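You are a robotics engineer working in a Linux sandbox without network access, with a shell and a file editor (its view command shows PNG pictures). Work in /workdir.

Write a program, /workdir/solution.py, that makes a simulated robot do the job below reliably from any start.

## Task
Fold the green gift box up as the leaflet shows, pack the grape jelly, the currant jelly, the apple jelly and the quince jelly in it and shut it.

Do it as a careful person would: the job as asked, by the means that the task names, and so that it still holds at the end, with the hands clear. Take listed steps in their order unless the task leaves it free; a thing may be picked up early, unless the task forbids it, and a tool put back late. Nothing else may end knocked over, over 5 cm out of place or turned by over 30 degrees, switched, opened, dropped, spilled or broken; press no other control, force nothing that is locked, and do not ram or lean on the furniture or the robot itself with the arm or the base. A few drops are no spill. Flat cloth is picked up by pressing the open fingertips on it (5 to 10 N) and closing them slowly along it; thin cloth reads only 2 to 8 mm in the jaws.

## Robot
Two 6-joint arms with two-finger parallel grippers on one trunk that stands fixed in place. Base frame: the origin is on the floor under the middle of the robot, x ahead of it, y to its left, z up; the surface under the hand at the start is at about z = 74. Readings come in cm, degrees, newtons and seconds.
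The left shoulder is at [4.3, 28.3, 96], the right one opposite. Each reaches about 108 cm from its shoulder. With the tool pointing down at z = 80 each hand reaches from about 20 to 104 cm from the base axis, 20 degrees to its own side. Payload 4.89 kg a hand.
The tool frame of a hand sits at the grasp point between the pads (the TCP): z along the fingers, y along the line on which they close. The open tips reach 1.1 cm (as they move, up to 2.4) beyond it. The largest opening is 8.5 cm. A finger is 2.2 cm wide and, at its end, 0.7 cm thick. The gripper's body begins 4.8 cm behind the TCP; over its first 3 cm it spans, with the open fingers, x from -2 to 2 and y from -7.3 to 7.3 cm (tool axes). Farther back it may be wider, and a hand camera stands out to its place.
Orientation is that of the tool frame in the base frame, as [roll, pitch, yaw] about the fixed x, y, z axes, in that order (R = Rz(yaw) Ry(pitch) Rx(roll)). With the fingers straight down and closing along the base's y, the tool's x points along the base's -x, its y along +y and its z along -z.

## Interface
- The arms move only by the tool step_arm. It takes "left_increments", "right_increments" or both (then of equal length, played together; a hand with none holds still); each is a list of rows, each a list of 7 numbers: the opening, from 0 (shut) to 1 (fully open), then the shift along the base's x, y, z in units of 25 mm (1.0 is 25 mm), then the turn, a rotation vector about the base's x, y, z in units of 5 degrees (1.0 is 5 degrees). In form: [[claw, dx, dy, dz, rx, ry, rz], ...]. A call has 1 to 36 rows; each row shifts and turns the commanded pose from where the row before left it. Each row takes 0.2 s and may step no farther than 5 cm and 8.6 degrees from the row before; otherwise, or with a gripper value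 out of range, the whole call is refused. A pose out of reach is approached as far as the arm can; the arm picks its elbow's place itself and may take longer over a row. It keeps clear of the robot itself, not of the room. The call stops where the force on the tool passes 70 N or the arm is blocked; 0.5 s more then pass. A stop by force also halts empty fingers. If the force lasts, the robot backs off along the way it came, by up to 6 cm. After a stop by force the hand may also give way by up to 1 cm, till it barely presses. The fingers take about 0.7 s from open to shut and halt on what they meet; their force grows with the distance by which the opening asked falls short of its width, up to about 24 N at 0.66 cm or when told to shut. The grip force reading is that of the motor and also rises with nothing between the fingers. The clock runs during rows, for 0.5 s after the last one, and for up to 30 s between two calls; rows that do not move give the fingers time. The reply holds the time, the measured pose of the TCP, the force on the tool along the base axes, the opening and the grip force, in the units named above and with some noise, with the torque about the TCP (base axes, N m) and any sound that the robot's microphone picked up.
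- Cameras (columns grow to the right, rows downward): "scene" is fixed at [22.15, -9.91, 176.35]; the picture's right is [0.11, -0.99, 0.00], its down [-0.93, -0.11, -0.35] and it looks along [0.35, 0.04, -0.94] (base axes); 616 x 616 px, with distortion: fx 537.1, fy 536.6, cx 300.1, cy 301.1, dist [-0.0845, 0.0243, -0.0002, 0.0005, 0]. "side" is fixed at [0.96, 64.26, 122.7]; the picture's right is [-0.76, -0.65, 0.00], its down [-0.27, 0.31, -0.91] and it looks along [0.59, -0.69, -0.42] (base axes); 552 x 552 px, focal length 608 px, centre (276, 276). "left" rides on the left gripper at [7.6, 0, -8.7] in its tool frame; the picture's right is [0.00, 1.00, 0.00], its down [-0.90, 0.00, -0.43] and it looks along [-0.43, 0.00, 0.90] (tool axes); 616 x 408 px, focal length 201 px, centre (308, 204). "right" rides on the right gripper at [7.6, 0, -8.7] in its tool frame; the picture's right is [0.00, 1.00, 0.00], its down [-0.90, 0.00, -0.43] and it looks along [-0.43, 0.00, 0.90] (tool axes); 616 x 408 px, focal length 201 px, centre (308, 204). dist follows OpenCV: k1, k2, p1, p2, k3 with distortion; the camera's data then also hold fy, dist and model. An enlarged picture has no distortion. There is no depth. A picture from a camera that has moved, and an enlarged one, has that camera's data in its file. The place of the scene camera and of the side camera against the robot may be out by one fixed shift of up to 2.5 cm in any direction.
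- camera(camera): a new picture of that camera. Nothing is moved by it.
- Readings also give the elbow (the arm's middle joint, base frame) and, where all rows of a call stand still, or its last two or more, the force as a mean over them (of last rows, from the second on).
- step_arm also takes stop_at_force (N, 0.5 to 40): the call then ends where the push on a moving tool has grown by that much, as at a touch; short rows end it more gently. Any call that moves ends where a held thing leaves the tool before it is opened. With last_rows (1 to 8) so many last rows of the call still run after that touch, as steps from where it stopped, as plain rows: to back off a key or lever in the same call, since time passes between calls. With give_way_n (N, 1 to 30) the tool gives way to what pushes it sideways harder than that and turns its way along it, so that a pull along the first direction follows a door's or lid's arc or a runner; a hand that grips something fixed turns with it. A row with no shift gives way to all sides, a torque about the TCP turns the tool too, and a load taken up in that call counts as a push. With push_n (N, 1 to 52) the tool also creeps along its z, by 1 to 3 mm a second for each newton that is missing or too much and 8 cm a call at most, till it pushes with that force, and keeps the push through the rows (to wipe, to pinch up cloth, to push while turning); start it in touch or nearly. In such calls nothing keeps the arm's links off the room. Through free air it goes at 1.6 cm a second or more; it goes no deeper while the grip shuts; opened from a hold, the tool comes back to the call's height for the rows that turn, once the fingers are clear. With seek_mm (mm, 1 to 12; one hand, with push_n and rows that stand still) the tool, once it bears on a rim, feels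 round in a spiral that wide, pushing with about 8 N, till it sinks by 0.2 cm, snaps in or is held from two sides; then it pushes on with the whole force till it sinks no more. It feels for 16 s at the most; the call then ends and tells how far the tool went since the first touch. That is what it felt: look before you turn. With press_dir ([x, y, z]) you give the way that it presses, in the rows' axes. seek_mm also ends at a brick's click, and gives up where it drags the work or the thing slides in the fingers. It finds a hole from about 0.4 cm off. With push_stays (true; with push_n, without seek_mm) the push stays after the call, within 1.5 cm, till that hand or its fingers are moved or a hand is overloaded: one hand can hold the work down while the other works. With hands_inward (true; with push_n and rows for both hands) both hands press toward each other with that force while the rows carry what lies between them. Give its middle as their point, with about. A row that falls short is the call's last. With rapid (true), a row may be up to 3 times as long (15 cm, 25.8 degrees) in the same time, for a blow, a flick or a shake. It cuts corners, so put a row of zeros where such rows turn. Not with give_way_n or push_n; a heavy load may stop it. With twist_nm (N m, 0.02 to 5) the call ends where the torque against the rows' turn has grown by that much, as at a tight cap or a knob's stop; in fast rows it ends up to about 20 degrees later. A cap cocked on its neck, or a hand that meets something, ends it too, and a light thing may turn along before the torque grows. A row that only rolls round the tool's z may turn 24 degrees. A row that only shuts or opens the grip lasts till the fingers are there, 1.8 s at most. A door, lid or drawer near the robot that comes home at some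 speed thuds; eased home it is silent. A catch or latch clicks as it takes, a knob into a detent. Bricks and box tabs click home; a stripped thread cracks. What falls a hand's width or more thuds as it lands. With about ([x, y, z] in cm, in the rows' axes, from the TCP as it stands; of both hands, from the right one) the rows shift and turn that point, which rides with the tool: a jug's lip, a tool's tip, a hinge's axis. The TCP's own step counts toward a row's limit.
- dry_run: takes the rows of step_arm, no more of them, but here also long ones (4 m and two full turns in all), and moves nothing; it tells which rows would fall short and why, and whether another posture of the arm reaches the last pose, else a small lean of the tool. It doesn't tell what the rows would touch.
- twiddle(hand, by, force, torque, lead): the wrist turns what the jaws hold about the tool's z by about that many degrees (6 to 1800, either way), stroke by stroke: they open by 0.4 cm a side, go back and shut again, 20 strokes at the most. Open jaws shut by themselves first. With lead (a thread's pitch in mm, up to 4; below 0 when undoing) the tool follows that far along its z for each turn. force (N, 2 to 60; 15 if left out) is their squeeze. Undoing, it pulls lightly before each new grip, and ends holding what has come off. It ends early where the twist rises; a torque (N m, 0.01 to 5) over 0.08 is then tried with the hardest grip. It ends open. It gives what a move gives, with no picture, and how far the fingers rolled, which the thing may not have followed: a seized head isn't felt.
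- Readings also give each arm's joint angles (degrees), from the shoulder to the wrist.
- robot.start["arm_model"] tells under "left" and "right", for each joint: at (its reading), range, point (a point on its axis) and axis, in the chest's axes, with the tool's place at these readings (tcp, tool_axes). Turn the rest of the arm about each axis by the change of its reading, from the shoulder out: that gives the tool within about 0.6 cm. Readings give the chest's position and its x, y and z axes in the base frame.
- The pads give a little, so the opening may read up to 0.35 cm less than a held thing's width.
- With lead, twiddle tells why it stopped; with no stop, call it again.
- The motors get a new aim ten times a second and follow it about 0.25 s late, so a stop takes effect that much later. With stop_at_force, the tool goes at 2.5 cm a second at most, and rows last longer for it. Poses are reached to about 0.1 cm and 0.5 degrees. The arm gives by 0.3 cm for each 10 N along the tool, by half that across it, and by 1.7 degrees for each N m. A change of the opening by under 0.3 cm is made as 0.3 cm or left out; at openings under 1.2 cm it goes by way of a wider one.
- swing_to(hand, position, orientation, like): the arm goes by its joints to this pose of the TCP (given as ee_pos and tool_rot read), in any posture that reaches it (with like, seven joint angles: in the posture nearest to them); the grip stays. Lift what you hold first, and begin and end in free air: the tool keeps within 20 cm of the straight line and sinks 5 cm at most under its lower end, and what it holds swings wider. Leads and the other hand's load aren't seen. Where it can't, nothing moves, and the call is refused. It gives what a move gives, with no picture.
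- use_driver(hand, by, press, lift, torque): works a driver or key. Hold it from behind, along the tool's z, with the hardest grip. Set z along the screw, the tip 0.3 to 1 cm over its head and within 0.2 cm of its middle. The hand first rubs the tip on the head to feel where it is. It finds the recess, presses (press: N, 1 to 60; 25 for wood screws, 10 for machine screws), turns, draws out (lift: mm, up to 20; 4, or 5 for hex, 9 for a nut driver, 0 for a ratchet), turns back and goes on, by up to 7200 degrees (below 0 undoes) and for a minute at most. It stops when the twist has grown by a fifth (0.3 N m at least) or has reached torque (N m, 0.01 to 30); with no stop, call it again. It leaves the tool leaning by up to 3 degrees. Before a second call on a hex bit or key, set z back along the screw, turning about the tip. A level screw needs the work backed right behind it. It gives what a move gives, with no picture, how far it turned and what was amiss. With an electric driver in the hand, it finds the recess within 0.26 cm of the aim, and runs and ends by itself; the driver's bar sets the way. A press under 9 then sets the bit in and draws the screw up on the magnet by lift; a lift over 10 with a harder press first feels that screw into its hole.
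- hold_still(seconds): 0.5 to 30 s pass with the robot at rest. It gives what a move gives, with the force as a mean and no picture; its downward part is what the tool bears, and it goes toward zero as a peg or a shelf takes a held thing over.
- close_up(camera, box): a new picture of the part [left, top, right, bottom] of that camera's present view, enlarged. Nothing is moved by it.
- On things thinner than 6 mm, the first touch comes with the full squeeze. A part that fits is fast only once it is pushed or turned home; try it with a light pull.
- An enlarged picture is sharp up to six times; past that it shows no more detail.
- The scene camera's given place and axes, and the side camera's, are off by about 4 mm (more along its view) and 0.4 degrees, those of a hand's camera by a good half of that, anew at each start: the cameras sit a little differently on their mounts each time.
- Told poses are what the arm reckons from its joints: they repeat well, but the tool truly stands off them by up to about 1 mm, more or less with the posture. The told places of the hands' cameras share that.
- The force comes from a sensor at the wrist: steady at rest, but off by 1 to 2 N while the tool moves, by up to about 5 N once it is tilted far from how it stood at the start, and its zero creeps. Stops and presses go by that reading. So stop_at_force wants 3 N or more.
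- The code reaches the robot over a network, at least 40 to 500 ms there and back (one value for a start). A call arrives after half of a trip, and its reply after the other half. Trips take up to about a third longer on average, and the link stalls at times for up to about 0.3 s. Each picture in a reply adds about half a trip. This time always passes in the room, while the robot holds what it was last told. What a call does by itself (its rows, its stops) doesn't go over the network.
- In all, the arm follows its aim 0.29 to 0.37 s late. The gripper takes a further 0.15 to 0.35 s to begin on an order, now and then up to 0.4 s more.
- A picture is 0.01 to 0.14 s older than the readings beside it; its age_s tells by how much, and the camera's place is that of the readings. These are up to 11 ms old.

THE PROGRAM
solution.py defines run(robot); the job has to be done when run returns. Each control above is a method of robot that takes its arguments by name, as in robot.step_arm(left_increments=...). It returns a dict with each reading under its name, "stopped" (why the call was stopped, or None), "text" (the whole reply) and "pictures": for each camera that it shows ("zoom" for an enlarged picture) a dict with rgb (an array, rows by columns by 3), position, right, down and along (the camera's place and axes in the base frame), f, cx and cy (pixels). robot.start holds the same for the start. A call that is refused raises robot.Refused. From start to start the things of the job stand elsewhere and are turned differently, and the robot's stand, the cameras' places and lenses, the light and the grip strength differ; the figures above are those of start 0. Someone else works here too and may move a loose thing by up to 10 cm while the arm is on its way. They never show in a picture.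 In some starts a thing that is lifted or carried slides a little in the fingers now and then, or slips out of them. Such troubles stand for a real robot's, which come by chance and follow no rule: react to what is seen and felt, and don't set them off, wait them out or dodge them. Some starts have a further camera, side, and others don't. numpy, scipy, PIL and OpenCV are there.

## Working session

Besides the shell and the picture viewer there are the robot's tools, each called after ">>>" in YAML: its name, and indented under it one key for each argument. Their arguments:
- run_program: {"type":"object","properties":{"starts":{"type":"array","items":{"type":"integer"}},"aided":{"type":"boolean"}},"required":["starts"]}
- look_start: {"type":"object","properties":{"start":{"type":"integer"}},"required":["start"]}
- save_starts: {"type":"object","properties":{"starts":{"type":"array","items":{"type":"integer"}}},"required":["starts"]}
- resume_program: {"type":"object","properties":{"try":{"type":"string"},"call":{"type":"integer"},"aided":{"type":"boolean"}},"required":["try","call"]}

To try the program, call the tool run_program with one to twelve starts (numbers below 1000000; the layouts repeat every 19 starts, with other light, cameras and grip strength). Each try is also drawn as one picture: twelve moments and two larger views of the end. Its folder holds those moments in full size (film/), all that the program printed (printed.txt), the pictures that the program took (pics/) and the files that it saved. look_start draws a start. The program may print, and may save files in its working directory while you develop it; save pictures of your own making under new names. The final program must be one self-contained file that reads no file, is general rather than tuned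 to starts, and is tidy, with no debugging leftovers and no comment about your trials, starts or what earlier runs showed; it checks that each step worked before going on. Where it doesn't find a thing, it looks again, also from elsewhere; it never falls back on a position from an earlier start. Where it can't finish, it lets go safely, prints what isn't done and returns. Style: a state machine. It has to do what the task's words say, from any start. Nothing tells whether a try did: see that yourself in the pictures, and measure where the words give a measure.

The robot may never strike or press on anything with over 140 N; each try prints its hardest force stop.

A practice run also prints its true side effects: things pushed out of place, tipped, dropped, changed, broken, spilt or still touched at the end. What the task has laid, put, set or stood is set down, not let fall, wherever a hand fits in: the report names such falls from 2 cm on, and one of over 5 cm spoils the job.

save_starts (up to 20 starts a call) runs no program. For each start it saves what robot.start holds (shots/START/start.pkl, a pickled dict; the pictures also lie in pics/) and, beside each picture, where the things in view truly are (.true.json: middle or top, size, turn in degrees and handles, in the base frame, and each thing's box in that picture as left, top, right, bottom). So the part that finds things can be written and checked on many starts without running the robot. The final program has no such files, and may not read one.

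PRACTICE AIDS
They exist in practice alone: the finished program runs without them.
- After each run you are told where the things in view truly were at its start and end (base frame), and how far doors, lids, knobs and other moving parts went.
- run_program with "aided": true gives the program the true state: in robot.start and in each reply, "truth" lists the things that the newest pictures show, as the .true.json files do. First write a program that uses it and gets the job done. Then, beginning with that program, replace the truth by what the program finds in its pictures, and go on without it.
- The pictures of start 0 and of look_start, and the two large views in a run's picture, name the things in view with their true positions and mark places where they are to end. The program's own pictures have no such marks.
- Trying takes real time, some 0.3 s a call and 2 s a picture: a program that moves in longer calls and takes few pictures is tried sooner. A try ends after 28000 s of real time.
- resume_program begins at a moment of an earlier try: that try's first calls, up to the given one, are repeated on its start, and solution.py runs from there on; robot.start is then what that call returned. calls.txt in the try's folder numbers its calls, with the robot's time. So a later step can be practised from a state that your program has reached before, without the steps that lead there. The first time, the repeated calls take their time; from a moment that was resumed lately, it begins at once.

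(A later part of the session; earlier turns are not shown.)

```bash
cd /workdir; cat dev/src/10_head.py dev/src/20_arms.py dev/src/30_box.py
```

```text
"""Fold the green gift box as its leaflet shows, pack four jellies in it and shut it.

Lengths are in cm, angles in degrees, forces in N.  Points of the box are given in the box frame:
its origin is on the table under the middle of the box's floor, y runs toward the lid, x toward
the robot (mirrored where need be, the blank being symmetric) and z up.
"""
from collections import Counter, namedtuple

import cv2
import numpy as np
from scipy import ndimage
from scipy.spatial.transform import Rotation

HANDS = ("left", "right")
UP = np.array([0.0, 0.0, 1.0])
Pose = namedtuple("Pose", "place axes grip")


class Setback(Exception):
    """A step did not work out; the job looks again and goes on from what it sees."""


def other_hand(hand):
    return HANDS[1 - HANDS.index(hand)]


def vec(*values):
    return np.array(values, float)


def cos_sin(angle):
    return np.cos(np.radians(angle)), np.sin(np.radians(angle))


def turn(axis, angle):
    axis = np.asarray(axis, float)
    return Rotation.from_rotvec(axis / np.linalg.norm(axis) * np.radians(angle)).as_matrix()


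def turn_between(start, end):
    return Rotation.from_matrix(end @ start.T).as_rotvec(degrees=True)


def wrap(angle):
    return (angle + 180.0) % 360.0 - 180.0
# ---------------------------------------------------------------------------------------- arms

FULL_OPENING = 8.53
SHOULDERS = {"left": vec(6, 42, 96), "right": vec(6, -42, 96)}  # the centres of the wrists' reach
ROW_SHIFT, ROW_TURN, ROWS_PER_CALL, ROW_TIME = 4.9, 8.5, 36, 0.2


def finger_reach(grip):
    """How far the fingertips stand out beyond the TCP at this opening."""
    shut = 1.0 - grip
    return np.sqrt(5.715 ** 2 - (3.76 - 4.25 * shut) ** 2) - 3.2 - 0.09 * shut


def pointing_down(camera_side):
    """Tool axes with the fingers down and the camera toward this heading."""
    return turn(UP, camera_side) @ np.diag([1.0, -1.0, -1.0])


def spare_reach(hand, wrist):
    """How much farther from its shoulder this hand's wrist could go."""
    return 92.0 - np.linalg.norm(wrist - SHOULDERS[hand], axis=-1)


def reach_margin(hand, pose):
    """The same for a pose of the tool.  A leaning tool shortens the arm's last link."""
    return spare_reach(hand, pose.place - 24.2 * pose.axes[:, 2]) - 10.0 * (1 + pose.axes[2, 2])


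def within_reach(hand, pose):
    """The pose, drawn in toward the shoulder if it lies beyond the arm's reach."""
    inward = (SHOULDERS[hand] - pose.place) * (1, 1, 0)
    for _ in range(40):
        if reach_margin(hand, pose) < 0.5:
            pose = pose._replace(place=pose.place + 0.5 * inward / np.linalg.norm(inward))
    return pose


def between(start, end, part):
    swing = Rotation.from_rotvec(turn_between(start.axes, end.axes) * part, degrees=True)
    return Pose(start.place + (end.place - start.place) * part, swing.as_matrix() @ start.axes, end.grip)


def rows_needed(start, end, shift, swing):
    return max(1, int(np.ceil(np.linalg.norm(end.place - start.place) / shift - 1e-6)),
               int(np.ceil(np.linalg.norm(turn_between(start.axes, end.axes)) / swing - 1e-6)))


class Arms:
    """Plays paths of tool poses and keeps the readings."""

    def __init__(self, robot):
        self.robot = robot
        self.reading = dict(robot.start)
        self.aim = {hand: self.pose(hand, min(1.0, self.width(hand) / FULL_OPENING)) for hand in HANDS}
        self.holding = set()  # hands that keep pressing while the other one moves
        self.loaded = False  # whether a hand carries something that it must not lose
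        self.heard = ""

    def pose(self, hand, grip=None):
        axes = Rotation.from_euler("xyz", self.reading[hand + "_tool_rot"], degrees=True).as_matrix()
        return Pose(vec(*self.reading[hand + "_ee_pos"]), axes, self.aim[hand].grip if grip is None else grip)

    def width(self, hand):
        return float(self.reading[hand + "_width"])

    def force(self, hand):
        return vec(*self.reading[hand + "_ft_force"])

    def tip(self, hand):
        pose = self.pose(hand)
        return pose.place + pose.axes[:, 2] * finger_reach(np.clip(self.width(hand) / FULL_OPENING, 0, 1))

    def play(self, paths, shift=3.0, swing=7.0, touch=None):
        """Moves the hands through their poses together.  Tells whether the touch (N) ended the move."""
        count = len(next(iter(paths.values())))
        resting = {hand: [self.aim[hand]] * count for hand in self.holding if hand not in paths}
        way = self._subdivide({**paths, **resting}, shift, swing)
        options = {"stop_at_force": touch} if touch else {}
        while way:
            rows, done = self._rows(way)
            reply = self.robot.step_arm(**{hand + "_increments": rows[hand] for hand in rows}, **options)
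            self.reading.update(reply)
            self.heard += str(reply.get("heard") or "")
            stop = reply["stopped"] or ("out of reach" if "out of reach" in reply["text"] else None)
            for hand in HANDS:
                if stop or hand not in rows:
                    self.aim[hand] = self.pose(hand)
            if stop and "left the tool" in stop and not self.loaded:
                done = max(0, int(stop.split()[3]) - 1)
            elif stop and "as was asked" in stop:
                return True
            elif stop:
                raise Setback("the move was stopped: " + stop)
            way = way[done:]
        return False

    def _subdivide(self, paths, shift, swing):
        way, last = [], {hand: self.aim[hand] for hand in paths}
        for poses in zip(*paths.values()):
            goal = dict(zip(paths, poses))
            count = max(rows_needed(last[hand], goal[hand], shift, swing) for hand in paths)
            way += [{hand: between(last[hand], goal[hand], (k + 1) / count) for hand in paths} for k in range(count)]
            last = goal
        return way

    def _rows(self, way):
        rows, done = {hand: [] for hand in way[0]}, 0
        for goal in way:
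            count = max(rows_needed(self.aim[hand], goal[hand], ROW_SHIFT + 0.05, ROW_TURN + 0.05) for hand in goal)
            if max(map(len, rows.values())) + count > ROWS_PER_CALL:
                break
            for hand, pose in goal.items():
                shift = (pose.place - self.aim[hand].place) / 2.5
                swing = turn_between(self.aim[hand].axes, pose.axes) / 5.0
                rows[hand] += [[float(pose.grip), *(shift / count).tolist(), *(swing / count).tolist()]] * count
                self.aim[hand] = pose
            done += 1
        return rows, done

    def move(self, hand, *poses, **options):
        return self.play({hand: poses}, **options)

    def travel(self, paths):
        """A quick move through free air; shorter paths wait at their ends."""
        self.holding -= set(paths)
        count = max(map(len, paths.values())) + 2
        self.play({hand: [*path, *[path[-1]] * (count - len(path))] for hand, path in paths.items()},
                  ROW_SHIFT, ROW_TURN)
        for hand in paths:
            self.aim[hand] = self.pose(hand)

    def stay(self, hand, seconds, grip=None):
        pose = self.aim[hand] if grip is None else self.aim[hand]._replace(grip=grip)
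        self.move(hand, *[pose] * int(round(seconds / ROW_TIME)))
# ----------------------------------------------------------------------------------- box model

CARD = 0.27
NEAR, FAR = 1, -1
SIDE_NAME = {NEAR: "near", FAR: "far"}

# A panel is hinged to its parent along the line that lies `hinge` cm from the middle of the flat
# blank in the direction `out`; it reaches `length` cm beyond that line.
Panel = namedtuple("Panel", "parent out hinge length outline")


def blank_panels():
    def both_halves(*half):
        return [*half, *[(-x, y) for x, y in reversed(half)]]

    front, back = (0, -1), (0, 1)
    panels = {
        "floor": Panel(None, back, 0, 0, both_halves((8.65, -7.41), (8.65, 7.4))),
        "front wall": Panel("floor", front, 7.41, 5.09, both_halves((8.85, -12.5), (8.85, -7.41))),
        "wall top": Panel("front wall", front, 12.5, 0.69, both_halves((8.35, -13.19), (8.35, -12.5))),
        "inner wall": Panel("wall top", front, 13.19, 5.0, both_halves((8.15, -18.12), (8.35, -13.19))),
        "back wall": Panel("floor", back, 7.4, 5.13, both_halves((8.65, 7.4), (8.65, 12.53))),
        "lid": Panel("back wall", back, 12.53, 13.79, both_halves((8.3, 12.53), (8.3, 26.32))),
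        "flap": Panel("lid", back, 26.32, 4.38, both_halves((7.65, 26.32), (6.6, 30.72))),
    }
    ear = [(9.0, 7.06), (13.6, 7.06), (13.6, 11.0), (12.6, 13.0), (9.0, 13.0)]
    wing = [(8.22, 13.05), (9.7, 13.7), (11.1, 15.35), (12.55, 17.9), (12.55, 24.15), (8.22, 25.75)]
    tab = [(3.1, -18.1), (6.4, -18.1), (6.4, -18.42), (3.1, -18.42)]
    for sign, name in SIDE_NAME.items():
        side = [(sign * x, y) for x, y in ((8.65, -7.2), (13.78, -7.2), (13.78, 7.2), (8.65, 7.2))]
        panels[name + " side"] = Panel("floor", (sign, 0), 8.65, 5.13, side)
        panels[name + " wing"] = Panel("lid", (sign, 0), 8.22, 4.33, [(sign * x, y) for x, y in wing])
        panels[name + " tab"] = Panel("inner wall", front, 18.1, 0.3, [(sign * x, y) for x, y in tab])
        for end, out in (("front", front), ("back", back)):
            outline = [(sign * x, out[1] * y) for x, y in ear]
            panels[f"{name} {end} ear"] = Panel(name + " side", out, 7.06, 5.94, outline)
    return panels


PANELS = blank_panels()
SLABS = {name: np.array([(x, y, z) for z in (0, CARD) for x, y in panel.outline]) for name, panel in PANELS.items()}
SLAB_ENDS = np.cumsum([len(slab) for slab in SLABS.values()])


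def folding(panel, angle):
    """The 4 x 4 transform that folds a panel up about its crease."""
    (x, y), (c, s) = panel.out, cos_sin(angle)
    rotation = np.array([[y * y + c * x * x, (c - 1) * x * y, -s * x],
                         [(c - 1) * x * y, x * x + c * y * y, -s * y],
                         [s * x, s * y, c]])
    pivot = vec(x * panel.hinge, y * panel.hinge, CARD / 2)
    transform = np.eye(4)
    transform[:3, :3], transform[:3, 3] = rotation, pivot - rotation @ pivot
    return transform


class Box:
    """Where the box lies ("x", "y", "z", "heading" of its y axis) and how far each panel is folded."""

    def __init__(self, state, resting_on="floor"):
        self.state = {**dict.fromkeys(PANELS, 0.0), **state}
        self.resting_on = resting_on

    def __getitem__(self, name):
        return self.state[name]

    def changed(self, changes):
        return Box({**self.state, **changes}, self.resting_on)

    @property
    def origin(self):
        return vec(self["x"], self["y"], self["z"])

    @property
    def axes(self):
        c, s = cos_sin(self["heading"])
        mirror = -1.0 if s > 0 else 1.0
        return np.array([[mirror * s, c, 0], [-mirror * c, s, 0], [0, 0, 1]])

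    @property
    def lid_lies_flat(self):
        """Whether the back wall is still uncreased, so that both the floor and the lid are on the table."""
        return self["back wall"] < 15

    def apart(self, other):
        """By how much the two places differ, a turn counting with its effect on the floor's corners."""
        return np.linalg.norm(self.origin - other.origin) + 0.2 * abs(wrap(self["heading"] - other["heading"]))

    def to_base(self, points):
        return self.origin + np.asarray(points, float) @ self.axes.T

    def from_base(self, points):
        return (np.asarray(points, float) - self.origin) @ self.axes

    def transforms(self):
        chain = {None: np.eye(4)}
        for name, panel in PANELS.items():
            chain[name] = chain[panel.parent] @ folding(panel, self[name])
        level = np.linalg.inv(chain[self.resting_on])
        return {name: level @ chain[name] for name in PANELS}

    def point(self, name, x, y):
        """Where this point of the flat blank's underside is now, in the box frame."""
        return (self.transforms()[name] @ vec(x, y, 0, 1))[:3]

    def corners(self):
        """The corners of all panels in the base frame, one slab after the other."""
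        moved = [SLABS[name] @ t[:3, :3].T + t[:3, 3] for name, t in self.transforms().items()]
        return self.to_base(np.vstack(moved))

    def rims(self):
        """Points along the edges of all panels, in the box frame."""
        points = []
        for name, panel in PANELS.items():
            corners = [self.point(name, *corner) for corner in panel.outline]
            for start, end in zip(corners, np.roll(corners, -1, 0)):
                points += list(np.linspace(start, end, int(np.linalg.norm(end - start) / 2.5) + 1, endpoint=False))
        return np.array(points)
```

```bash
cd /workdir; cat dev/src/40_vision.py dev/src/45_jars.py dev/src/47_fallen.py
```

```text
# -------------------------------------------------------------------------------------- vision

MOUNT_SPREAD = vec(0.25, 0.25, 0.25, 0.3, 0.3, 0.3)  # how far a hand camera may sit off its told pose
EDGE_BLEED = 0.3  # pixels by which the brighter table spreads over the card's edge
NEAREST = 1.5  # the least depth at which a camera sees things


class View:
    """One picture of a hand camera, with its green parts picked out."""

    def __init__(self, hand, picture):
        self.hand = hand
        self.told_place = vec(*picture["position"])
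        self.told_axes = np.array([picture["right"], picture["down"], picture["along"]], float).T
        self.focal, self.middle = float(picture["f"]), vec(picture["cx"], picture["cy"]) - 0.5
        self.mount(np.zeros(6))
        self.rgb = np.asarray(picture["rgb"], np.float32)
        red, green, blue = cv2.split(cv2.GaussianBlur(self.rgb, (0, 0), 0.7))
        self.size = green.shape
        self.greenness = (green - red) / (green + red + 12)
        self.green = (self.greenness > 0.085) & (green > 1.06 * blue + 1)
        self.bright = (self.greenness < 0.05) & (green > 0.42 * np.percentile(green, 85)) & (blue < 1.12 * green)
        self.evidence = self.green.astype(np.float32) - self.bright  # for the box +1, against it -1

    def mount(self, error):
        self.place = self.told_place + self.told_axes @ error[:3]
        self.axes = self.told_axes @ Rotation.from_rotvec(error[3:], degrees=True).as_matrix()

    def project(self, points):
        """Pixels of base-frame points, and their depths."""
        seen = (points - self.place) @ self.axes
        depth = seen[..., 2]
        return self.middle + self.focal * seen[..., :2] / np.maximum(depth, 0.5)[..., None], depth

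    def on_plane(self, pixels, height):
        """Where the rays through these pixels meet the level plane at this height."""
        rays = np.concatenate([(pixels - self.middle) / self.focal, np.ones_like(pixels[..., :1])], -1) @ self.axes.T
        return self.place + rays * ((height - self.place[2]) / np.minimum(rays[..., 2], -1e-3))[..., None]

    def sample(self, layer, pixels, smooth=cv2.INTER_LINEAR):
        pixels = pixels.astype(np.float32)
        return cv2.remap(np.asarray(layer, np.float32), pixels[..., 0], pixels[..., 1], smooth)

    def outlines(self, corners):
        """The pixels of the box's corners and, for each panel wholly ahead of the camera, its outline's indices."""
        pixels, depth = self.project(corners)
        loops = [index[cv2.convexHull(pixels[index].astype(np.float32), returnPoints=False).ravel()]
                 for index in np.split(np.arange(len(corners)), SLAB_ENDS[:-1]) if depth[index].min() > NEAREST]
        return pixels, loops

    def silhouette(self, corners):
        return self.mask(np.split(corners, SLAB_ENDS[:-1]))

    def screened(self, corners, point):
        """The mask of those panels that stand between the camera and this point."""
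        return self.mask([slab for slab in np.split(corners, SLAB_ENDS[:-1])
                          if np.prod((vec(self.place, point) - slab[0]) @ (slab[len(slab) // 2] - slab[0])) < 0])

    def mask(self, slabs):
        """The pixels that these slabs cover.  What reaches behind the camera is cut off just ahead of it."""
        mask = np.zeros(self.size, np.uint8)
        for slab in slabs:
            depth = (slab - self.place) @ self.axes[:, 2:] - NEAREST
            ahead = depth[:, 0] > 0
            if ahead.any():
                parts = depth[ahead, None] / (depth[ahead, None] - depth[~ahead])
                cuts = slab[ahead, None] + parts * (slab[~ahead] - slab[ahead, None])
                pixels, _ = self.project(np.vstack([slab[ahead], *cuts]))
                cv2.fillConvexPoly(mask, cv2.convexHull(np.round(pixels * 8).astype(np.int32)), 1, shift=3)
        return mask

    def border(self, corners):
        """Points along the part of the box's silhouette that lies within the picture."""
        pixels, loops = self.outlines(corners)
        first, second, parts = [0], [1], [0.0]
        for loop in loops:
            for a, b in zip(loop, np.roll(loop, -1)):
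                count = int(min(np.linalg.norm(pixels[b] - pixels[a]), 900) / 5)
                first += [a] * count
                second += [b] * count
                parts += [(k + 0.5) / count for k in range(count)]
        first, second, parts = np.array(first), np.array(second), np.array(parts)[:, None]
        normals = (pixels[second] - pixels[first]) @ np.array([[0.0, -1.0], [1.0, 0.0]])
        normals /= np.linalg.norm(normals, axis=1, keepdims=True) + 1e-9
        edges = Edges(first, second, parts, normals, pixels[first] * (1 - parts) + pixels[second] * parts)
        outer = self.across(self.silhouette(corners), edges, (2, 4)).max(1) < 0.3
        inside = (np.abs(edges.places - self.middle) < self.middle - 3).all(1)
        return edges, outer & inside & (parts[:, 0] > 0)

    def across(self, layer, edges, offsets):
        """Samples of a layer at these distances outward of the edge points."""
        return self.sample(layer, edges.places[:, None] + edges.normals[:, None] * vec(*offsets)[:, None])

    def match_edges(self, corners, reach):
        """Pairs points of the silhouette with the green's edge within `reach` pixels of them."""
        edges, usable = self.border(corners)
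        offsets = np.arange(-reach - 4, reach + 5)
        greenness, green, bright = (self.across(layer, edges, offsets)
                                    for layer in (self.greenness, self.green, self.bright))
        drop = greenness[:, 3:-5] - greenness[:, 5:-3]
        merit = drop * (green[:, 1:-7] > 0.5) * (bright[:, 7:-1] > 0.5) * np.exp(-0.5 * (offsets[4:-4] / reach) ** 2)
        best = np.clip(merit.argmax(1), 1, drop.shape[1] - 2)
        before, peak, after = (drop[np.arange(len(best)), best + k] for k in (-1, 0, 1))
        fraction = np.clip(0.5 * (before - after) / np.minimum(before - 2 * peak + after, -1e-6), -1, 1)
        gap = offsets[4:-4][best] + fraction + EDGE_BLEED
        edges = edges._replace(places=edges.places + edges.normals * gap[:, None])
        return Edges(*(field[usable & (merit.max(1) > 0.035)] for field in edges))

    def verdicts(self, corners):
        """How many points of the silhouette the picture bears out, and how many it speaks against."""
        edges, usable = self.border(corners)
        rim, deeper, outer = (self.across(self.evidence, edges, (k - 1, k + 1)).mean(1) for k in (-6, -11, 6))
        inner = np.maximum(rim, deeper)  # the card's cut edge is not green
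        return vec((usable & (inner > 0.5) & (outer < -0.5)).sum(), (usable & ((inner < -0.5) | (outer > 0.5))).sum())


class Edges(namedtuple("Edges", "first second parts normals places")):
    """Points on the panels' edges, each between two corners, and their places in a picture."""

    def gaps(self, pixels):
        points = pixels[self.first] * (1 - self.parts) + pixels[self.second] * self.parts
        return ((points - self.places) * self.normals).sum(1)


def fit_box(box, views, spread, mounts=None, reaches=(12, 8, 5, 3, 3)):
    """Fits the named parts of the box's state (name: expected error) to the green's edges in the views.

    With `mounts` (hand: six errors) the cameras' mounts are fitted too, in place.
    """
    names, hands = list(spread), list(mounts or ())
    sigma = np.concatenate([[spread[name] for name in names], *[MOUNT_SPREAD] * len(hands)])
    prior = np.concatenate([[box[name] for name in names], np.zeros(6 * len(hands))])
    values = np.concatenate([prior[:len(names)], *[mounts[hand] for hand in hands]])

    def apply(trial):
        for hand, error in zip(hands, trial[len(names):].reshape(-1, 6)):
            mounts[hand] = error
            for view in views:
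                if view.hand == hand:
                    view.mount(error)
        return box.changed(dict(zip(names, trial)))

    def gaps(trial, matches):
        corners = apply(trial).corners()
        return np.concatenate([edges.gaps(view.project(corners)[0]) for view, edges in matches])

    for reach in reaches:
        corners = apply(values).corners()
        matches = [(view, view.match_edges(corners, reach)) for view in views]
        gap = gaps(values, matches)
        slopes = np.stack([(gaps(values + 0.01 * unit, matches) - gap) / 0.01 for unit in np.eye(len(values))], 1)
        step = np.zeros(len(values))
        for tolerance in np.geomspace(reach, max(0.6, reach / 5), 4):
            weights = 0.25 / (1 + ((gap + slopes @ step) / tolerance) ** 2) ** 2
            information = slopes.T @ (slopes * weights[:, None]) + np.diag(sigma ** -2.0)
            step = -np.linalg.solve(information, slopes.T @ (weights * gap) + (values - prior) / sigma ** 2)
        values = values + step
    return apply(values)


def table_grid(centre, half_size, cell):
    """Base-frame points of a square patch at the centre's height; rows run along x, columns along y."""
    steps = np.arange(-half_size, half_size + cell / 2, cell)
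    return centre + np.stack(np.meshgrid(steps, steps, [0.0], indexing="ij"), -1)[:, :, 0]


def search_box(box, views, distance, turns):
    """The shift (up to `distance`) and the turn that lay the box's silhouette best on the green."""
    cell, half = 0.5, 36.0
    wide = table_grid(box.origin, half + distance, cell)
    seen = []
    for view in views:
        pixels, depth = view.project(wide)
        seen.append(view.sample(view.evidence, pixels) * (depth > NEAREST).astype(np.float32))
    best = (-np.inf, {})
    for angle in turns:
        corners = box.changed({"heading": box["heading"] + angle}).corners()
        score = 0
        for view, evidence in zip(views, seen):
            shadow = view.place + (corners - view.place) * (
                (view.place[2] - box["z"]) / np.maximum(view.place[2] - corners[:, 2:], 2.0))
            cells = ((shadow - box.origin)[:, 1::-1] + half) / cell
            template = np.zeros((int(2 * half / cell) + 1,) * 2, np.float32)
            for slab in np.split(cells, SLAB_ENDS[:-1]):
                cv2.fillConvexPoly(template, cv2.convexHull(np.round(slab * 8).astype(np.int32)), 1.0, shift=3)
            score = score + cv2.matchTemplate(evidence, template, cv2.TM_CCORR)
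        if score.max() > best[0]:
            dx, dy = np.array(np.unravel_index(score.argmax(), score.shape)) * cell - distance
            best = (score.max(), {"x": box["x"] + dx, "y": box["y"] + dy, "heading": wrap(box["heading"] + angle)})
    return box.changed(best[1])


def agreement(box, views):
    """The evidence summed over the box's silhouettes."""
    corners = box.corners()
    return sum(float(view.evidence[view.silhouette(corners) > 0].sum()) for view in views)


def fit_quality(box, views):
    """The share of the box's silhouette that the views bear out; low, too, if they show little of it."""
    borne_out, against = sum(view.verdicts(box.corners()) for view in views)
    return borne_out / (borne_out + against + 5)


def locate_box(box, views, doubtful, distance=13.0):
    """The box as the views show it.  It may have been moved, and the doubtful panels may be at any angle."""
    place = {"x": 1.0, "y": 1.0, "heading": 3.0}

    def scan(guess, name):
        angles = np.arange(-60.0 if "ear" in name else 0.0, 103.0, 6.0)
        options = [guess.changed({name: angle}) for angle in (guess[name], *angles)]
        return max(options, key=lambda option: agreement(option, views) - 1.5 * abs(option[name] - box[name]))

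    def refine(guess):
        guess = fit_box(guess, views, place, reaches=(14, 9, 6))
        for name in doubtful:
            guess = scan(guess, name)
        spread = {**place, **{name: 2.0 for name in PANELS if abs(box[name]) > 5}, **dict.fromkeys(doubtful, 6.0)}
        fitted = fit_box(guess, views, spread, reaches=(8, 5, 3, 3))
        return guess.changed({name: fitted[name] for name in (*place, *doubtful)})

    guesses = [box]
    if not box.lid_lies_flat and box["lid"] < 15:  # the empty box rests as well on its open lid as on its floor
        guesses.append(Box(box.state, "lid" if box.resting_on == "floor" else "floor"))
    moved = [search_box(guess, views, distance, range(-30, 31, 5)) for guess in guesses]
    guesses += [guess for guess in moved if guess.apart(box) > 1.5]
    return max(map(refine, guesses), key=lambda guess: agreement(guess, views))
JAR_RADIUS, JAR_HEIGHT = 2.05, 4.0
LID_HUES = {"grape": -62.0, "currant": -3.0, "apple": 41.0, "quince": 19.0}
GOLD_HUE = 40.0
TABLE_TINT = vec(1.0, 0.96, 0.84).astype(np.float32)
Jar = namedtuple("Jar", "name place score")


def balanced(view, centre):
    """The view's colours, scaled so that the table round this point has its usual tint and a red of 1."""
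    pixels, _ = view.project(table_grid(centre, 22.0, 1.0))
    colours = view.sample(view.rgb, pixels)[view.sample(view.bright, pixels) > 0.9]
    colours = colours[colours[:, 2] > 0.62 * colours[:, 0]]
    if len(colours) < 30:
        return None
    blueness = colours[:, 2] / colours[:, 0]  # the floor and the leaflet are bluer than the table
    table = np.median(colours[blueness < np.percentile(blueness, 15) + 0.05], 0)
    return view.rgb * (TABLE_TINT / table)


def vividness(rgb):
    """How far balanced colours stand out from the table's, the card's green apart."""
    neutral = rgb / TABLE_TINT
    high, low = neutral.max(-1), neutral.min(-1)
    return np.clip(((high - low) / (high + 0.1) - 0.14) / 0.2, 0, 1) * (rgb[..., 0] > 1.02 * rgb[..., 1])


def find_jars(views, centre, half_size, cell):
    """Finds jar lids within a square round a point of the table.  The best come first.

    A lid is a colourful disc of the right size with a plain ring round it, except toward the camera,
    where the jar's own side shows.  The hue of the disc tells the jelly.
    """
    grid = table_grid(centre + JAR_HEIGHT * UP, half_size, cell)
    offset = table_grid(vec(0, 0, 0), cell * np.ceil(3.0 / cell), cell)[..., :2]
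    radius, bearing = np.linalg.norm(offset, axis=-1), np.arctan2(offset[..., 1], offset[..., 0])
    disc = np.clip((JAR_RADIUS - radius) / cell + 0.5, 0, 1)
    ring = (1 - disc) * (radius < 2.9)
    rim = disc * (radius > 1.55)

    def mean(layer, kernel, total=None):
        return cv2.filter2D(layer, -1, (kernel / (total or kernel.sum())).astype(np.float32))

    score = weight = colour = 0
    for view in views:
        rgb = balanced(view, centre)
        if rgb is None:
            continue
        pixels, depth = view.project(grid)
        rgb = view.sample(rgb, pixels)
        high, vivid = (rgb / TABLE_TINT).max(-1), vividness(rgb)
        glare = np.clip((high - 1.1) / 0.15, 0, 1)
        yellowness = (rgb[..., 1] - rgb[..., 2]) / (np.abs(rgb[..., 0] - rgb[..., 2]) + 0.05)
        gold = np.maximum(vivid * np.clip((yellowness - 0.1) / 0.25, 0, 1), glare)
        seen = (((high > 0.38) | (vivid > 0.5) | (view.sample(view.green, pixels) > 0.5)) & (depth > 3))
        away = (grid - view.place)[..., :2] / (view.place[2] - grid[..., 2:])
        slant = np.linalg.norm(away, axis=-1)
        around = mean(vivid, ring) + sum(
            away[..., k] / np.maximum(slant, 0.2) * mean(vivid, ring * wave(bearing), ring.sum())
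            for k, wave in enumerate((np.cos, np.sin)))
        trust = np.clip(mean(seen.astype(np.float32), disc + ring) * 8 - 7, 0, 1) / (1 + slant ** 2) ** 2
        uneven = np.hypot(*[mean(gold, rim * wave(2 * bearing), rim.sum()) for wave in (np.cos, np.sin)])
        lid = mean(vivid, disc - rim) * (mean(gold, rim) - 2 * uneven)
        score = score + trust * (np.sqrt(np.maximum(lid, 0)) - around)
        colour = colour + trust[..., None] * mean(rgb * vivid[..., None], radius < 1.2)
        weight = weight + trust
    if np.isscalar(weight):
        return []
    score = score / (weight + 0.02 * len(views))
    peaks = np.argwhere((score == ndimage.maximum_filter(score, int(3 / cell))) & (score > 0.3))
    jars = []
    for i, j in peaks:
        hue = wrap(cv2.cvtColor(colour[i, j].astype(np.float32)[None, None], cv2.COLOR_RGB2HSV)[0, 0, 0])
        name = min(LID_HUES, key=lambda kind: abs(LID_HUES[kind] - hue))
        if abs(LID_HUES[name] - hue) < 35:
            jars.append(Jar(name, grid[i, j] - JAR_HEIGHT * UP, float(score[i, j])))
    return sorted(jars, key=lambda jar: -jar.score)
# A jar that has fallen may rest any way up.  `cap` points from its bottom to its cap.
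Posture = namedtuple("Posture", "place cap score")
JELLY, LABELLED, CAP = range(3)


def jar_surface():
    """Points on a jar round its middle, with their normals (scaled by their areas) and the parts that they lie on."""
    points, normals, parts = [], [], []
    for angle in range(0, 360, 15):
        out = vec(*cos_sin(angle), 0)
        for height in np.arange(0.25, JAR_HEIGHT, 0.5):
            points.append(JAR_RADIUS * out + (height - JAR_HEIGHT / 2) * UP)
            normals.append(JAR_RADIUS * out)
            parts.append(CAP if height > 3.0 else LABELLED if 0.6 < height < 2.4 else JELLY)
        for radius in (0.3, 0.8, 1.3, 1.8):
            for end, part in ((-1, JELLY), (1, CAP if radius > 1.55 else LABELLED)):
                points.append(radius * out + end * JAR_HEIGHT / 2 * UP)
                normals.append(radius * end * UP)
                parts.append(part)
    return np.array(points), np.array(normals), np.array(parts)


def jar_colours(rgb, name):
    """How well each pixel suits each part of this jar."""
    hue, saturation, value = cv2.split(cv2.cvtColor(rgb, cv2.COLOR_RGB2HSV))
    vivid = np.minimum(1.6 * vividness(rgb), 1)

    def near(wanted, tolerance):
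        return vivid * np.clip(2 - np.abs(wrap(hue - wanted)) / tolerance, 0, 1)

    golden = near(GOLD_HUE, 9.0)
    metallic = np.clip((1.02 - saturation - 0.25 * value) / 0.1, 0, 1)  # apple jelly has the same hue, but richer
    jelly = near(LID_HUES[name], 25.0 if name == "grape" else 7.0) * (1 - 0.4 * golden * metallic)
    white = np.clip((0.1 - saturation) / 0.03, 0, 1) * (value > 0.5)
    glare = np.clip((value - 1.25) / 0.15, 0, 1) * (saturation < 0.6)
    return np.stack([jelly, np.maximum(jelly, 0.8 * white), np.maximum(golden * (0.6 + 0.4 * metallic), glare)], -1)


def find_patches(views, centre, half_size, name):
    """The places where there is a patch of this jelly's colour of about a jar's size.  The best come first."""
    cell = 0.25
    grid = table_grid(centre + JAR_RADIUS * UP, half_size, cell)
    radius = np.linalg.norm(table_grid(vec(0, 0, 0), 4.5, cell), axis=-1)
    disc, ring = (mask / mask.sum() for mask in (radius < 1.8, (radius > 3.3) & (radius < 4.5)))
    score, weight = np.zeros(grid.shape[:2]), 0.1
    for view in views:
        rgb = balanced(view, centre)
        if rgb is None:
            continue
        pixels, depth = view.project(grid)
        slant = np.linalg.norm((grid - view.place)[..., :2], axis=-1) / (view.place[2] - grid[..., 2])
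        seen = (view.sample(np.maximum(rgb.max(-1), view.green), pixels) > 0.25) & (depth > 3)
        trust = (cv2.filter2D(seen.astype(np.float32), -1, disc) > 0.9) / (1 + slant ** 2) ** 2
        colours = view.sample(jar_colours(rgb, name), pixels)
        jelly, jar, around = (np.abs(cv2.filter2D(layer, -1, kernel)) for layer, kernel in (
            (colours[..., JELLY], disc), (colours.max(-1), disc), (colours[..., JELLY], ring)))
        score, weight = score + trust * (np.sqrt(jelly * jar) - 2 * around), weight + trust
    score /= weight
    peaks = np.argwhere((score == ndimage.maximum_filter(score, int(4 / cell))) & (score > 0.25))
    return [Jar(name, grid[i, j] - JAR_RADIUS * UP, float(score[i, j]))
            for i, j in sorted(peaks, key=lambda peak: -score[tuple(peak)])]


def fit_posture(sights, corners, place, upright_odds):
    """The place near this one and the posture in which a jar best explains the colours in these views of it.

    What the box, with these corners, hides of the jar counts neither for nor against.
    """
    points, normals, parts = jar_surface()
    turns = [np.eye(3), turn((0, 1, 0), 180), *(turn(UP, angle) @ turn((0, 1, 0), 90) for angle in range(0, 360, 10))]
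    middle = place + JAR_RADIUS * UP
    middles = table_grid(middle, 2.0, 0.2).reshape(-1, 1, 3)
    sights = [(view, np.dstack([colours, view.screened(corners, middle)]).astype(np.float32))
              for view, colours in sights]
    options = []
    for axes in turns:
        matched = visible = 0
        for view, layers in sights:
            rays = view.place - middle - points @ axes.T
            areas = (normals @ axes.T * rays).sum(1) / np.linalg.norm(rays, axis=1) ** 3
            shown = np.flatnonzero(areas > 0)
            samples = view.sample(layers, view.project(middles + points[shown] @ axes.T)[0])
            weights = areas[shown] * (1 - samples[..., -1])
            groups = np.stack([parts[shown] == CAP, parts[shown] != CAP], 1)
            matched = matched + (weights * samples[:, np.arange(len(shown)), parts[shown]]) @ groups
            visible = visible + weights @ groups
        gain = (matched - 0.4 * visible).sum(1) * (upright_odds if axes is turns[0] else 1.0)
        best = gain.argmax()
        score = np.sqrt(np.prod(matched[best] / (visible[best] + 1e-9)))
        options.append((gain[best], Posture(middles[best, 0] - JAR_RADIUS * UP, axes[:, 2], score)))
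    return max(options, key=lambda option: option[0])[1]


def find_posture(views, box, centre, name):
    """The jar as close views show it round this point, or None.  On a single view it is taken to be likely upright."""
    spots = [jar for jar in find_jars(views, centre, 13.0, 0.1) if jar.name == name][:1]
    spots += find_patches(views, centre, 13.0, name)[:3]
    sights = [(view, jar_colours(rgb, name)) for view in views if (rgb := balanced(view, centre)) is not None]
    postures = [fit_posture(sights, box.corners(), spot.place, 1.25 if len(views) == 1 else 1.0) for spot in spots]
    return max((posture for posture in postures if posture.score > 0.6), default=None,
               key=lambda posture: posture.score - 0.02 * np.linalg.norm(posture.place - centre))
```

```bash
cd /workdir; cat dev/src/50_table.py dev/src/55_plan.py dev/src/60_bench.py
```

```text
class Table:
    """A map of the table top: how far each point is from its edges and from other things on it.

    The top is plain, so whatever shows as an edge in most views, laid onto its plane, is either one
    of its own straight edges or a thing that stands on it.
    """

    CELL = 0.5

    def __init__(self, views, box, jars):
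        self.centre = box.origin
        grid = table_grid(self.centre, 65.0, self.CELL)
        self.corner = grid[0, 0, :2]
        faint, sharp, weight = np.zeros((3, *grid.shape[:2]))
        for view in views:
            rgb = balanced(view, self.centre)
            if rgb is None:
                continue
            pixels, depth = view.project(grid)
            shade = np.log(view.sample(cv2.GaussianBlur(rgb, (0, 0), 0.7), pixels) + 0.1)
            contrast = np.hypot(*np.gradient(shade, axis=(0, 1))).max(-1)
            slant = np.linalg.norm((grid - view.place)[..., :2], axis=-1) / (view.place[2] - box["z"])
            seen = (view.sample(self._open_part(view, rgb, box, jars), pixels) > 0.99) & (depth > 3)
            trust = ndimage.binary_erosion(seen, np.ones((3, 3))) / (1 + slant ** 2)
            faint += trust * np.minimum(contrast / 0.06, 1)
            sharp += trust * np.minimum(contrast / 0.15, 1)
            weight += trust
        weight[weight == 0] = np.nan
        self.edges, standing = [], np.array([self.centre, *jars])
        self._find_edge(faint / weight, 180, 45, standing)
        self.edges = self.edges or [(vec(-1, 0, 0), 12.0)]  # the blank's floor does lie on the table
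        for heading in (90, -90):
            self._find_edge(faint / weight, heading, 30, standing)
        taken = (sharp / weight > 0.45) & (self.from_edge(grid) > 2.5)
        for place in jars:
            taken &= np.linalg.norm(grid - place, axis=-1) > JAR_RADIUS + 3.5
        taken = ndimage.binary_fill_holes(ndimage.binary_closing(taken, iterations=3))
        taken = ndimage.binary_opening(taken, np.ones((3, 3)))
        self.distance = (ndimage.distance_transform_edt(~taken) - ndimage.distance_transform_edt(taken)) * self.CELL

    @staticmethod
    def _open_part(view, rgb, box, jars):
        """The part of a picture that is not hidden by the gripper, the box or a jar."""
        dark, _ = ndimage.label(rgb.max(-1) < 0.4)
        own = np.isin(dark, dark[-1][dark[-1] > 0])
        hidden = view.silhouette(*view.outlines(box.corners()))
        ring = [(*(JAR_RADIUS * vec(*cos_sin(angle))), z) for angle in range(0, 360, 30) for z in (0, JAR_HEIGHT)]
        for place in jars:
            pixels, depth = view.project(place + np.array(ring))
            if depth.min() > 3:
                cv2.fillConvexPoly(hidden, cv2.convexHull(pixels.astype(np.int32)), 1)
        return ~(ndimage.binary_dilation(own, iterations=8) | ndimage.binary_dilation(hidden, iterations=3))

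    def _find_edge(self, edginess, heading, half_length, standing):
        """Adds the clearest line that lies about in this direction, beyond the standing things, if there is one."""
        best, distances = (0.3, None), np.arange(4.0, 62.0, self.CELL)
        for angle in np.arange(heading - 10, heading + 10.1, 0.5):
            c, s = cos_sin(angle)
            along = np.arange(-half_length, half_length, 1.0)[:, None] * vec(-s, c, 0)
            points = self.centre + distances[:, None, None] * vec(c, s, 0) + along
            values = np.where(self.from_edge(points) > 0, self._look_up(edginess, points), np.nan)
            known = np.isfinite(values).sum(1)
            weakest = np.sort(values, 1)[np.arange(len(values)), known // 4]
            usual = np.nansum(values, 1) / np.maximum(known, 1)
            beyond = distances > ((standing - self.centre) @ vec(c, s, 0)).max()
            merit = np.where(beyond & (known > 20), (weakest + usual) / 2 - np.roll(usual, 6), 0)
            if merit.max() > best[0]:
                best = (merit.max(), (vec(c, s, 0), distances[merit.argmax()]))
        if best[1]:
            self.edges.append(best[1])

    def _look_up(self, layer, points):
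        cells = np.clip(np.round((points[..., :2] - self.corner) / self.CELL).astype(int), 0, len(layer) - 1)
        return layer[cells[..., 0], cells[..., 1]]

    def from_edge(self, points):
        inside = np.full(points.shape[:-1], 99.0)
        for outward, distance in self.edges:
            inside = np.minimum(inside, distance - (points - self.centre) @ outward)
        return inside

    def room(self, points, jars):
        """How far the points are from the nearest jar or other thing, the latter being known less well."""
        room = self._look_up(self.distance, points) - 1.0
        for place in jars:
            room = np.minimum(room, np.hypot(points[..., 0] - place[0], points[..., 1] - place[1]) - JAR_RADIUS)
        return room
# ------------------------------------------------------------------------------- where to work

# What a step needs, in the box frame: patches (x0, x1, y0, y1) free for the fingers, spots that have
# to be on the table, and where the wrists of the front hand and the lid hand have to get to.
Needs = namedtuple("Needs", "free on_table front_wrist lid_wrist")
NEAR_SIDE_NEEDS = Needs([(13, 17, -4.5, 0)], [(16.5, -1.5)], [(6, -2)], [(-2, 15)])
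FAR_SIDE_NEEDS = Needs([(-18.5, -13, -4.5, 0)], [(-16.5, -1.5)], [(-15.6, -1.5)], [(2, 15)])
EAR_NEEDS = Needs([(-17, 15.5, -12, 12)], [], [(-14.5, -7.5)], [(-14.5, 7.5)])
FRONT_NEEDS = Needs([(1, 8.5, -26, -18)], [(4.7, -18)], [(0, 3)], [(8.6, 10.4)])
LID_NEEDS = Needs([(-3.5, 3.5, 30, 38), (-17.5, 16, 19, 25), (-16, 15, 0, 19), (-4, 4, -16, -8)],
                  [(0, 33.5), (15.3, 21.5), (-15.3, 21.5)], [(0, 4.6), (-3.4, 0)], [(-14.4, 21.5), (-3.4, 2)])
PACK_NEEDS = Needs([(-12, 12, -11, 29), (-3.5, 3.5, 29, 33)], [(15.5, 7), (15.5, 25)], [(-3.4, 3.5)], [(-3.4, -1.9)])
FOOTPRINT = [(x, y) for x in (-9.5, 9.5) for y in (-7.4, 7.4)] + [(2, 24)]
GREATEST_SKEW = 20.0  # of the box's y axis against the line of the shoulders


def laid_out(places, points, height):
    """Box-frame points (x, y) for each place (x, y, heading) of the box, in the base frame."""
    (c, s), points = cos_sin(places[:, 2:]), np.array(points, float)
    x, y = points[:, 0] * np.where(s > 0, -1, 1), points[:, 1]
    return np.stack([places[:, :1] + x * s + y * c, places[:, 1:2] - x * c + y * s, 0 * (x * s) + height], -1)


def better_place(box, needs, table, jars):
    """The box at a place that suits the first of the needs better than its own does, or None."""
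    crosswise = 90.0 * np.sign(box["heading"])
    here = vec(box["x"], box["y"], box["heading"])
    headings = crosswise + np.linspace(-GREATEST_SKEW, GREATEST_SKEW, 9) if box.lid_lies_flat else here[2:]
    grid = np.meshgrid(np.arange(50.0, 83.0), np.arange(-24.0, 24.5, 1.5), headings)
    places = np.vstack([here, np.stack(grid, -1).reshape(-1, 3)])
    rims = np.unique(np.round(box.rims()[:, :2]), axis=0)

    def least_room(points, where=places):
        return table.room(laid_out(where, points, 0), jars).min(1)

    def slack(need):
        free = [(x, y) for x0, x1, y0, y1 in need.free
                for x in np.linspace(x0, x1, int((x1 - x0) / 3) + 2) for y in np.linspace(y0, y1, int((y1 - y0) / 3) + 2)]
        hands = HANDS if crosswise < 0 else HANDS[::-1]
        reach = [spare_reach(hand, laid_out(places, wrists, box["z"] + 35)).min(1) - 0.5
                 for hand, wrists in zip(hands, (need.front_wrist, need.lid_wrist))]
        on_table = table.from_edge(laid_out(places, [*need.on_table, *FOOTPRINT], 0)).min(1) - 0.5
        return np.array([least_room(free) - 0.5, least_room(rims) - 0.3, on_table, *reach])

    def shortfall(slacks, wanted=0.0):
        return np.maximum(wanted - slacks, 0).sum(0)

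    now = slack(needs[0])
    skew = np.abs(places[:, 2] - crosswise)
    trouble = shortfall(now) + np.maximum(skew - GREATEST_SKEW - 3, 0)
    if trouble[0] == 0:
        return None
    swept = np.min([least_room(rims, here + part * (places - here)) for part in np.linspace(0.15, 0.9, 6)], 0)
    trouble += np.maximum(min(0.5, now[1, 0]) - swept, 0)
    cost = (20 * trouble + 3 * shortfall(now, 1.5) + 0.3 * shortfall(now, 4.0) + 0.3 * np.maximum(2 - swept, 0)
            + sum(np.minimum(0.5 * shortfall(slack(need), 1.5), 1.0) for need in needs[1:])
            + 0.03 * skew + 0.02 * np.linalg.norm((places - here) * (1, 1, 0.3), axis=1))
    best = cost.argmin()
    return box.changed(dict(zip(("x", "y", "heading"), places[best]))) if trouble[best] < trouble[0] - 0.2 or (
        trouble[best] == 0) else None
# --------------------------------------------------------------------------- moves at the box

HALF_FINGER = 1.1
TABLE_MIDDLE = (70.0, -5.0)  # the middle of where the robot searches
UNSEEN_BLANK = Box({"x": 70.0, "y": 0.0, "z": 74.0, "heading": 0.0})
SURVEY_STATIONS = (
    {"left": Pose(vec(58, 20, 110), pointing_down(180), 1.0), "right": Pose(vec(58, -24, 110), pointing_down(180), 1.0)},
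    {"left": Pose(vec(72, 22, 108), pointing_down(90), 1.0), "right": Pose(vec(72, -30, 108), pointing_down(-90), 1.0)})
FURTHER_STATIONS = (
    {"left": Pose(vec(62, 38, 100), pointing_down(180), 1.0), "right": Pose(vec(62, -45, 100), pointing_down(180), 1.0)},
    {"left": Pose(vec(80, 34, 104), pointing_down(180), 1.0), "right": Pose(vec(80, -38, 104), pointing_down(180), 1.0)})


def require(condition, trouble):
    if not condition:
        raise Setback(trouble)


def camera_turn(axes):
    """How far the hand's camera is turned away from facing the robot."""
    return np.degrees(np.arctan2(-axes[1, 0], -axes[0, 0]))


class Bench:
    """What the robot knows of the table, and the looks and moves that the job's steps are made of."""

    def __init__(self, robot):
        self.robot, self.arms = robot, Arms(robot)
        self.mounts = {hand: np.zeros(6) for hand in HANDS}
        self.box, self.table = UNSEEN_BLANK, None
        self.views = []  # the newest ones
        self.jars = {}  # name: place

    # ---- poses

    @property
    def hands(self):
        """The hand on the side of the box's front and the hand on the side of its lid."""
        return HANDS if self.box.axes[1, 1] < 0 else HANDS[::-1]

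    def tool(self, camera=0.0, lean=0.0):
        """Tool axes with the camera toward this heading of the box frame and the wrist leaning to the lid."""
        local = self.box.axes @ turn((-1, 0, 0), lean) @ pointing_down(camera)
        return np.stack([local[:, 0], np.cross(local[:, 2], local[:, 0]), local[:, 2]], 1)

    def at(self, point, axes, grip=0.0):
        """The pose with the fingertips at this point of the box frame."""
        return Pose(self.box.to_base(point) - axes[:, 2] * finger_reach(grip), axes, grip)

    def bearing(self, point, side, camera, lean, depth=0.0):
        """The pose in which the shut fingers, from this side along y, bear the point `depth` above their tips."""
        c, s = cos_sin(lean)
        return self.at(point + depth * vec(0, -s, -c) + side * HALF_FINGER * vec(0, c, -s), self.tool(camera, lean))

    def shifted(self, pose, by):
        return pose._replace(place=pose.place + self.box.axes @ by)

    def tip(self, hand):
        return self.box.from_base(self.arms.tip(hand))

    def force(self, hand):
        return self.arms.force(hand) @ self.box.axes

    # ---- moves

    def free_height(self):
        return max(8.0, self.box.corners()[:, 2].max() - self.box["z"] + 2.5)

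    def raised(self, pose, height=None):
        tip = pose.place[2] + pose.axes[2, 2] * finger_reach(pose.grip) - self.box["z"]
        return pose._replace(place=pose.place + UP * max(0.0, (height or self.free_height()) - tip))

    def route(self, hand, goal, *via, height=None):
        """Up, across to above the goal and down to it.  Wide turns go by way of the camera facing the robot."""
        start, end = self.raised(self.arms.pose(hand), height), self.raised(goal, height)
        turns = camera_turn(start.axes), camera_turn(end.axes)
        if abs(turns[0] - turns[1]) > 120 and not via:
            via = [Pose((start.place + end.place) / 2, pointing_down(180 + np.mean(turns)), goal.grip)]
        return [*(within_reach(hand, self.raised(pose, height)) for pose in (start, *via, end)), goal]

    def go(self, goals):
        self.arms.travel({hand: self.route(hand, goal) for hand, goal in goals.items()})

    def shift(self, hand, by, **options):
        return self.arms.move(hand, self.shifted(self.arms.aim[hand], by), **options)

    def ease(self, hand, *poses):
        """A slow move on which the hand should meet nothing."""
        require(not self.arms.move(hand, *poses, touch=8.0), "something is in the hand's way")

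    def land(self, hand, point, axes, grip=0.0):
        """From above, sets the fingertips down on the surface that is at this point."""
        point = vec(*point)
        self.arms.holding.discard(hand)
        touched = self.arms.move(hand, self.at(point + 0.7 * UP, axes, grip), touch=4.0) or self.arms.move(
            hand, self.at(point - 0.8 * UP, axes, grip), touch=4.0, shift=0.4)
        require(touched and abs(self.tip(hand)[2] - point[2]) < 0.7, "the fingers did not land where expected")

    def press(self, hand, force):
        """Presses down with this force and keeps it up while the other hand works."""
        for _ in range(3):
            missing = force - self.force(hand)[2]
            if abs(missing) < 0.12 * force + 1:
                break
            self.shift(hand, missing * vec(0.0065, 0, -1 / 34), shift=0.5)
        self.arms.holding.add(hand)

    # ---- looks

    def shoot(self, hands=HANDS):
        views = [View(hand, self.robot.camera(camera=hand)["pictures"][hand]) for hand in hands]
        for view in views:
            view.mount(self.mounts[view.hand])
        return views

    def observe(self, expected=None):
        """Looks from where the hands are.  Panels with an expected angle may turn out to be at any other."""
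        self.views = self.shoot()
        self.accept(locate_box(self.box.changed(expected or {}), self.views, list(expected or ())))

    def accept(self, box):
        require(fit_quality(box, self.views) > 0.6, "the box does not look as it should")
        self.box = box

    def confirm(self):
        """Makes sure that the box has stayed in its place while the hands were on their way."""
        before = self.box
        self.observe()
        require(self.box.apart(before) < 1.5, "the box has been moved")

    def park(self, front=(0, -16), lid=(0, 16)):
        height = max(12.0 if self.box.lid_lies_flat else 17.0, self.free_height())
        self.go({hand: within_reach(hand, self.at((*spot, height), self.tool()))
                 for hand, spot in zip(self.hands, (front, lid))})

    def look(self, expected=None, **spots):
        """Takes the hands off the box and looks at it from above, once more if it is not where it was."""
        self.box = self.box.changed(expected or {})
        for _ in range(3):
            before = self.box
            self.park(**spots)
            self.observe({name: self.box[name] for name in expected or ()})
            if self.box.apart(before) < 4.0:
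                break

    def overlook(self, stations):
        """The views from high above the table, a pair for each station."""
        pairs = []
        for station in stations:
            self.arms.travel({hand: self.route(hand, pose, height=26.0) for hand, pose in station.items()})
            pairs.append(self.shoot())
        return pairs

    # ---- room to work

    def nearer_hand(self, *places):
        return max(HANDS, key=lambda hand: min(spare_reach(hand, place + 34 * UP) for place in places))

    def stand_aside(self, hand, *places):
        """A pose for this hand, out of the way of the other one's work at these places."""
        side = 1 if hand == "left" else -1
        y = side * max(20.0, max(side * place[1] for place in places) + 28.0)
        return Pose(vec(min(self.box["x"], 70.0), y, self.box["z"] + 22.0), pointing_down(180), 1.0)

    def hover(self, spots, *places):
        """Brings these hands above their spots of the box; a hand with none keeps away from the places."""
        self.go({hand: self.at((*spots[hand], self.free_height()), self.tool()) if hand in spots
                 else self.stand_aside(hand, *places) for hand in HANDS})

    def drag(self, goal):
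        """Slides the box to the goal's place with fingertips pressed on its floor and, to turn it, on its lid."""
        def usable(hand, spot):
            places = np.array([box.to_base((*spot, 0)) for box in (self.box, goal)])
            return spare_reach(hand, places + 35 * UP).min() > 0 and self.table.from_edge(places).min() > 1

        front, lid = self.hands
        spots = {front: (0, -3), lid: (0, 24) if usable(lid, (0, 24)) else (0, 15)}
        if not (self.box.lid_lies_flat and all(usable(hand, spot) for hand, spot in spots.items())):
            spots = {self.nearer_hand(self.box.origin, goal.origin): (0, 1)}
        self.hover(spots, self.box.origin, goal.origin)
        self.confirm()
        for hand, spot in spots.items():
            self.land(hand, (*spot, CARD), self.tool())
        for hand in spots:
            self.press(hand, 15.0)

        def moved(pose, part):
            swing = turn(UP, part * wrap(goal["heading"] - self.box["heading"]))
            middle = self.box.origin + part * (goal.origin - self.box.origin)
            return Pose(middle + swing @ (pose.place - self.box.origin), swing @ pose.axes, 0.0)

        parts = (0.2, 0.4, 0.6, 0.8, 1.0, 1.0, 1.0)
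        self.arms.play({hand: [moved(self.arms.aim[hand], part) for part in parts] for hand in spots}, 1.2, 2.5)
        self.arms.play({hand: [self.shifted(self.arms.aim[hand], 1.5 * UP)] for hand in spots}, 0.5)
        self.box = goal
        self.look()

    def make_room(self, needs):
        """Drags the box to where the first of these needs is met, and if possible the later ones too."""
        for _ in range(3):
            for jar in find_jars(self.views, self.box.origin, 50.0, 0.25):
                if jar.score > 0.6 and 2 < np.linalg.norm(jar.place - self.jars.get(jar.name, jar.place)) < 12:
                    self.jars[jar.name] = jar.place
            goal = better_place(self.box, needs, self.table, list(self.jars.values()))
            if goal is None:
                return
            self.drag(goal)
```

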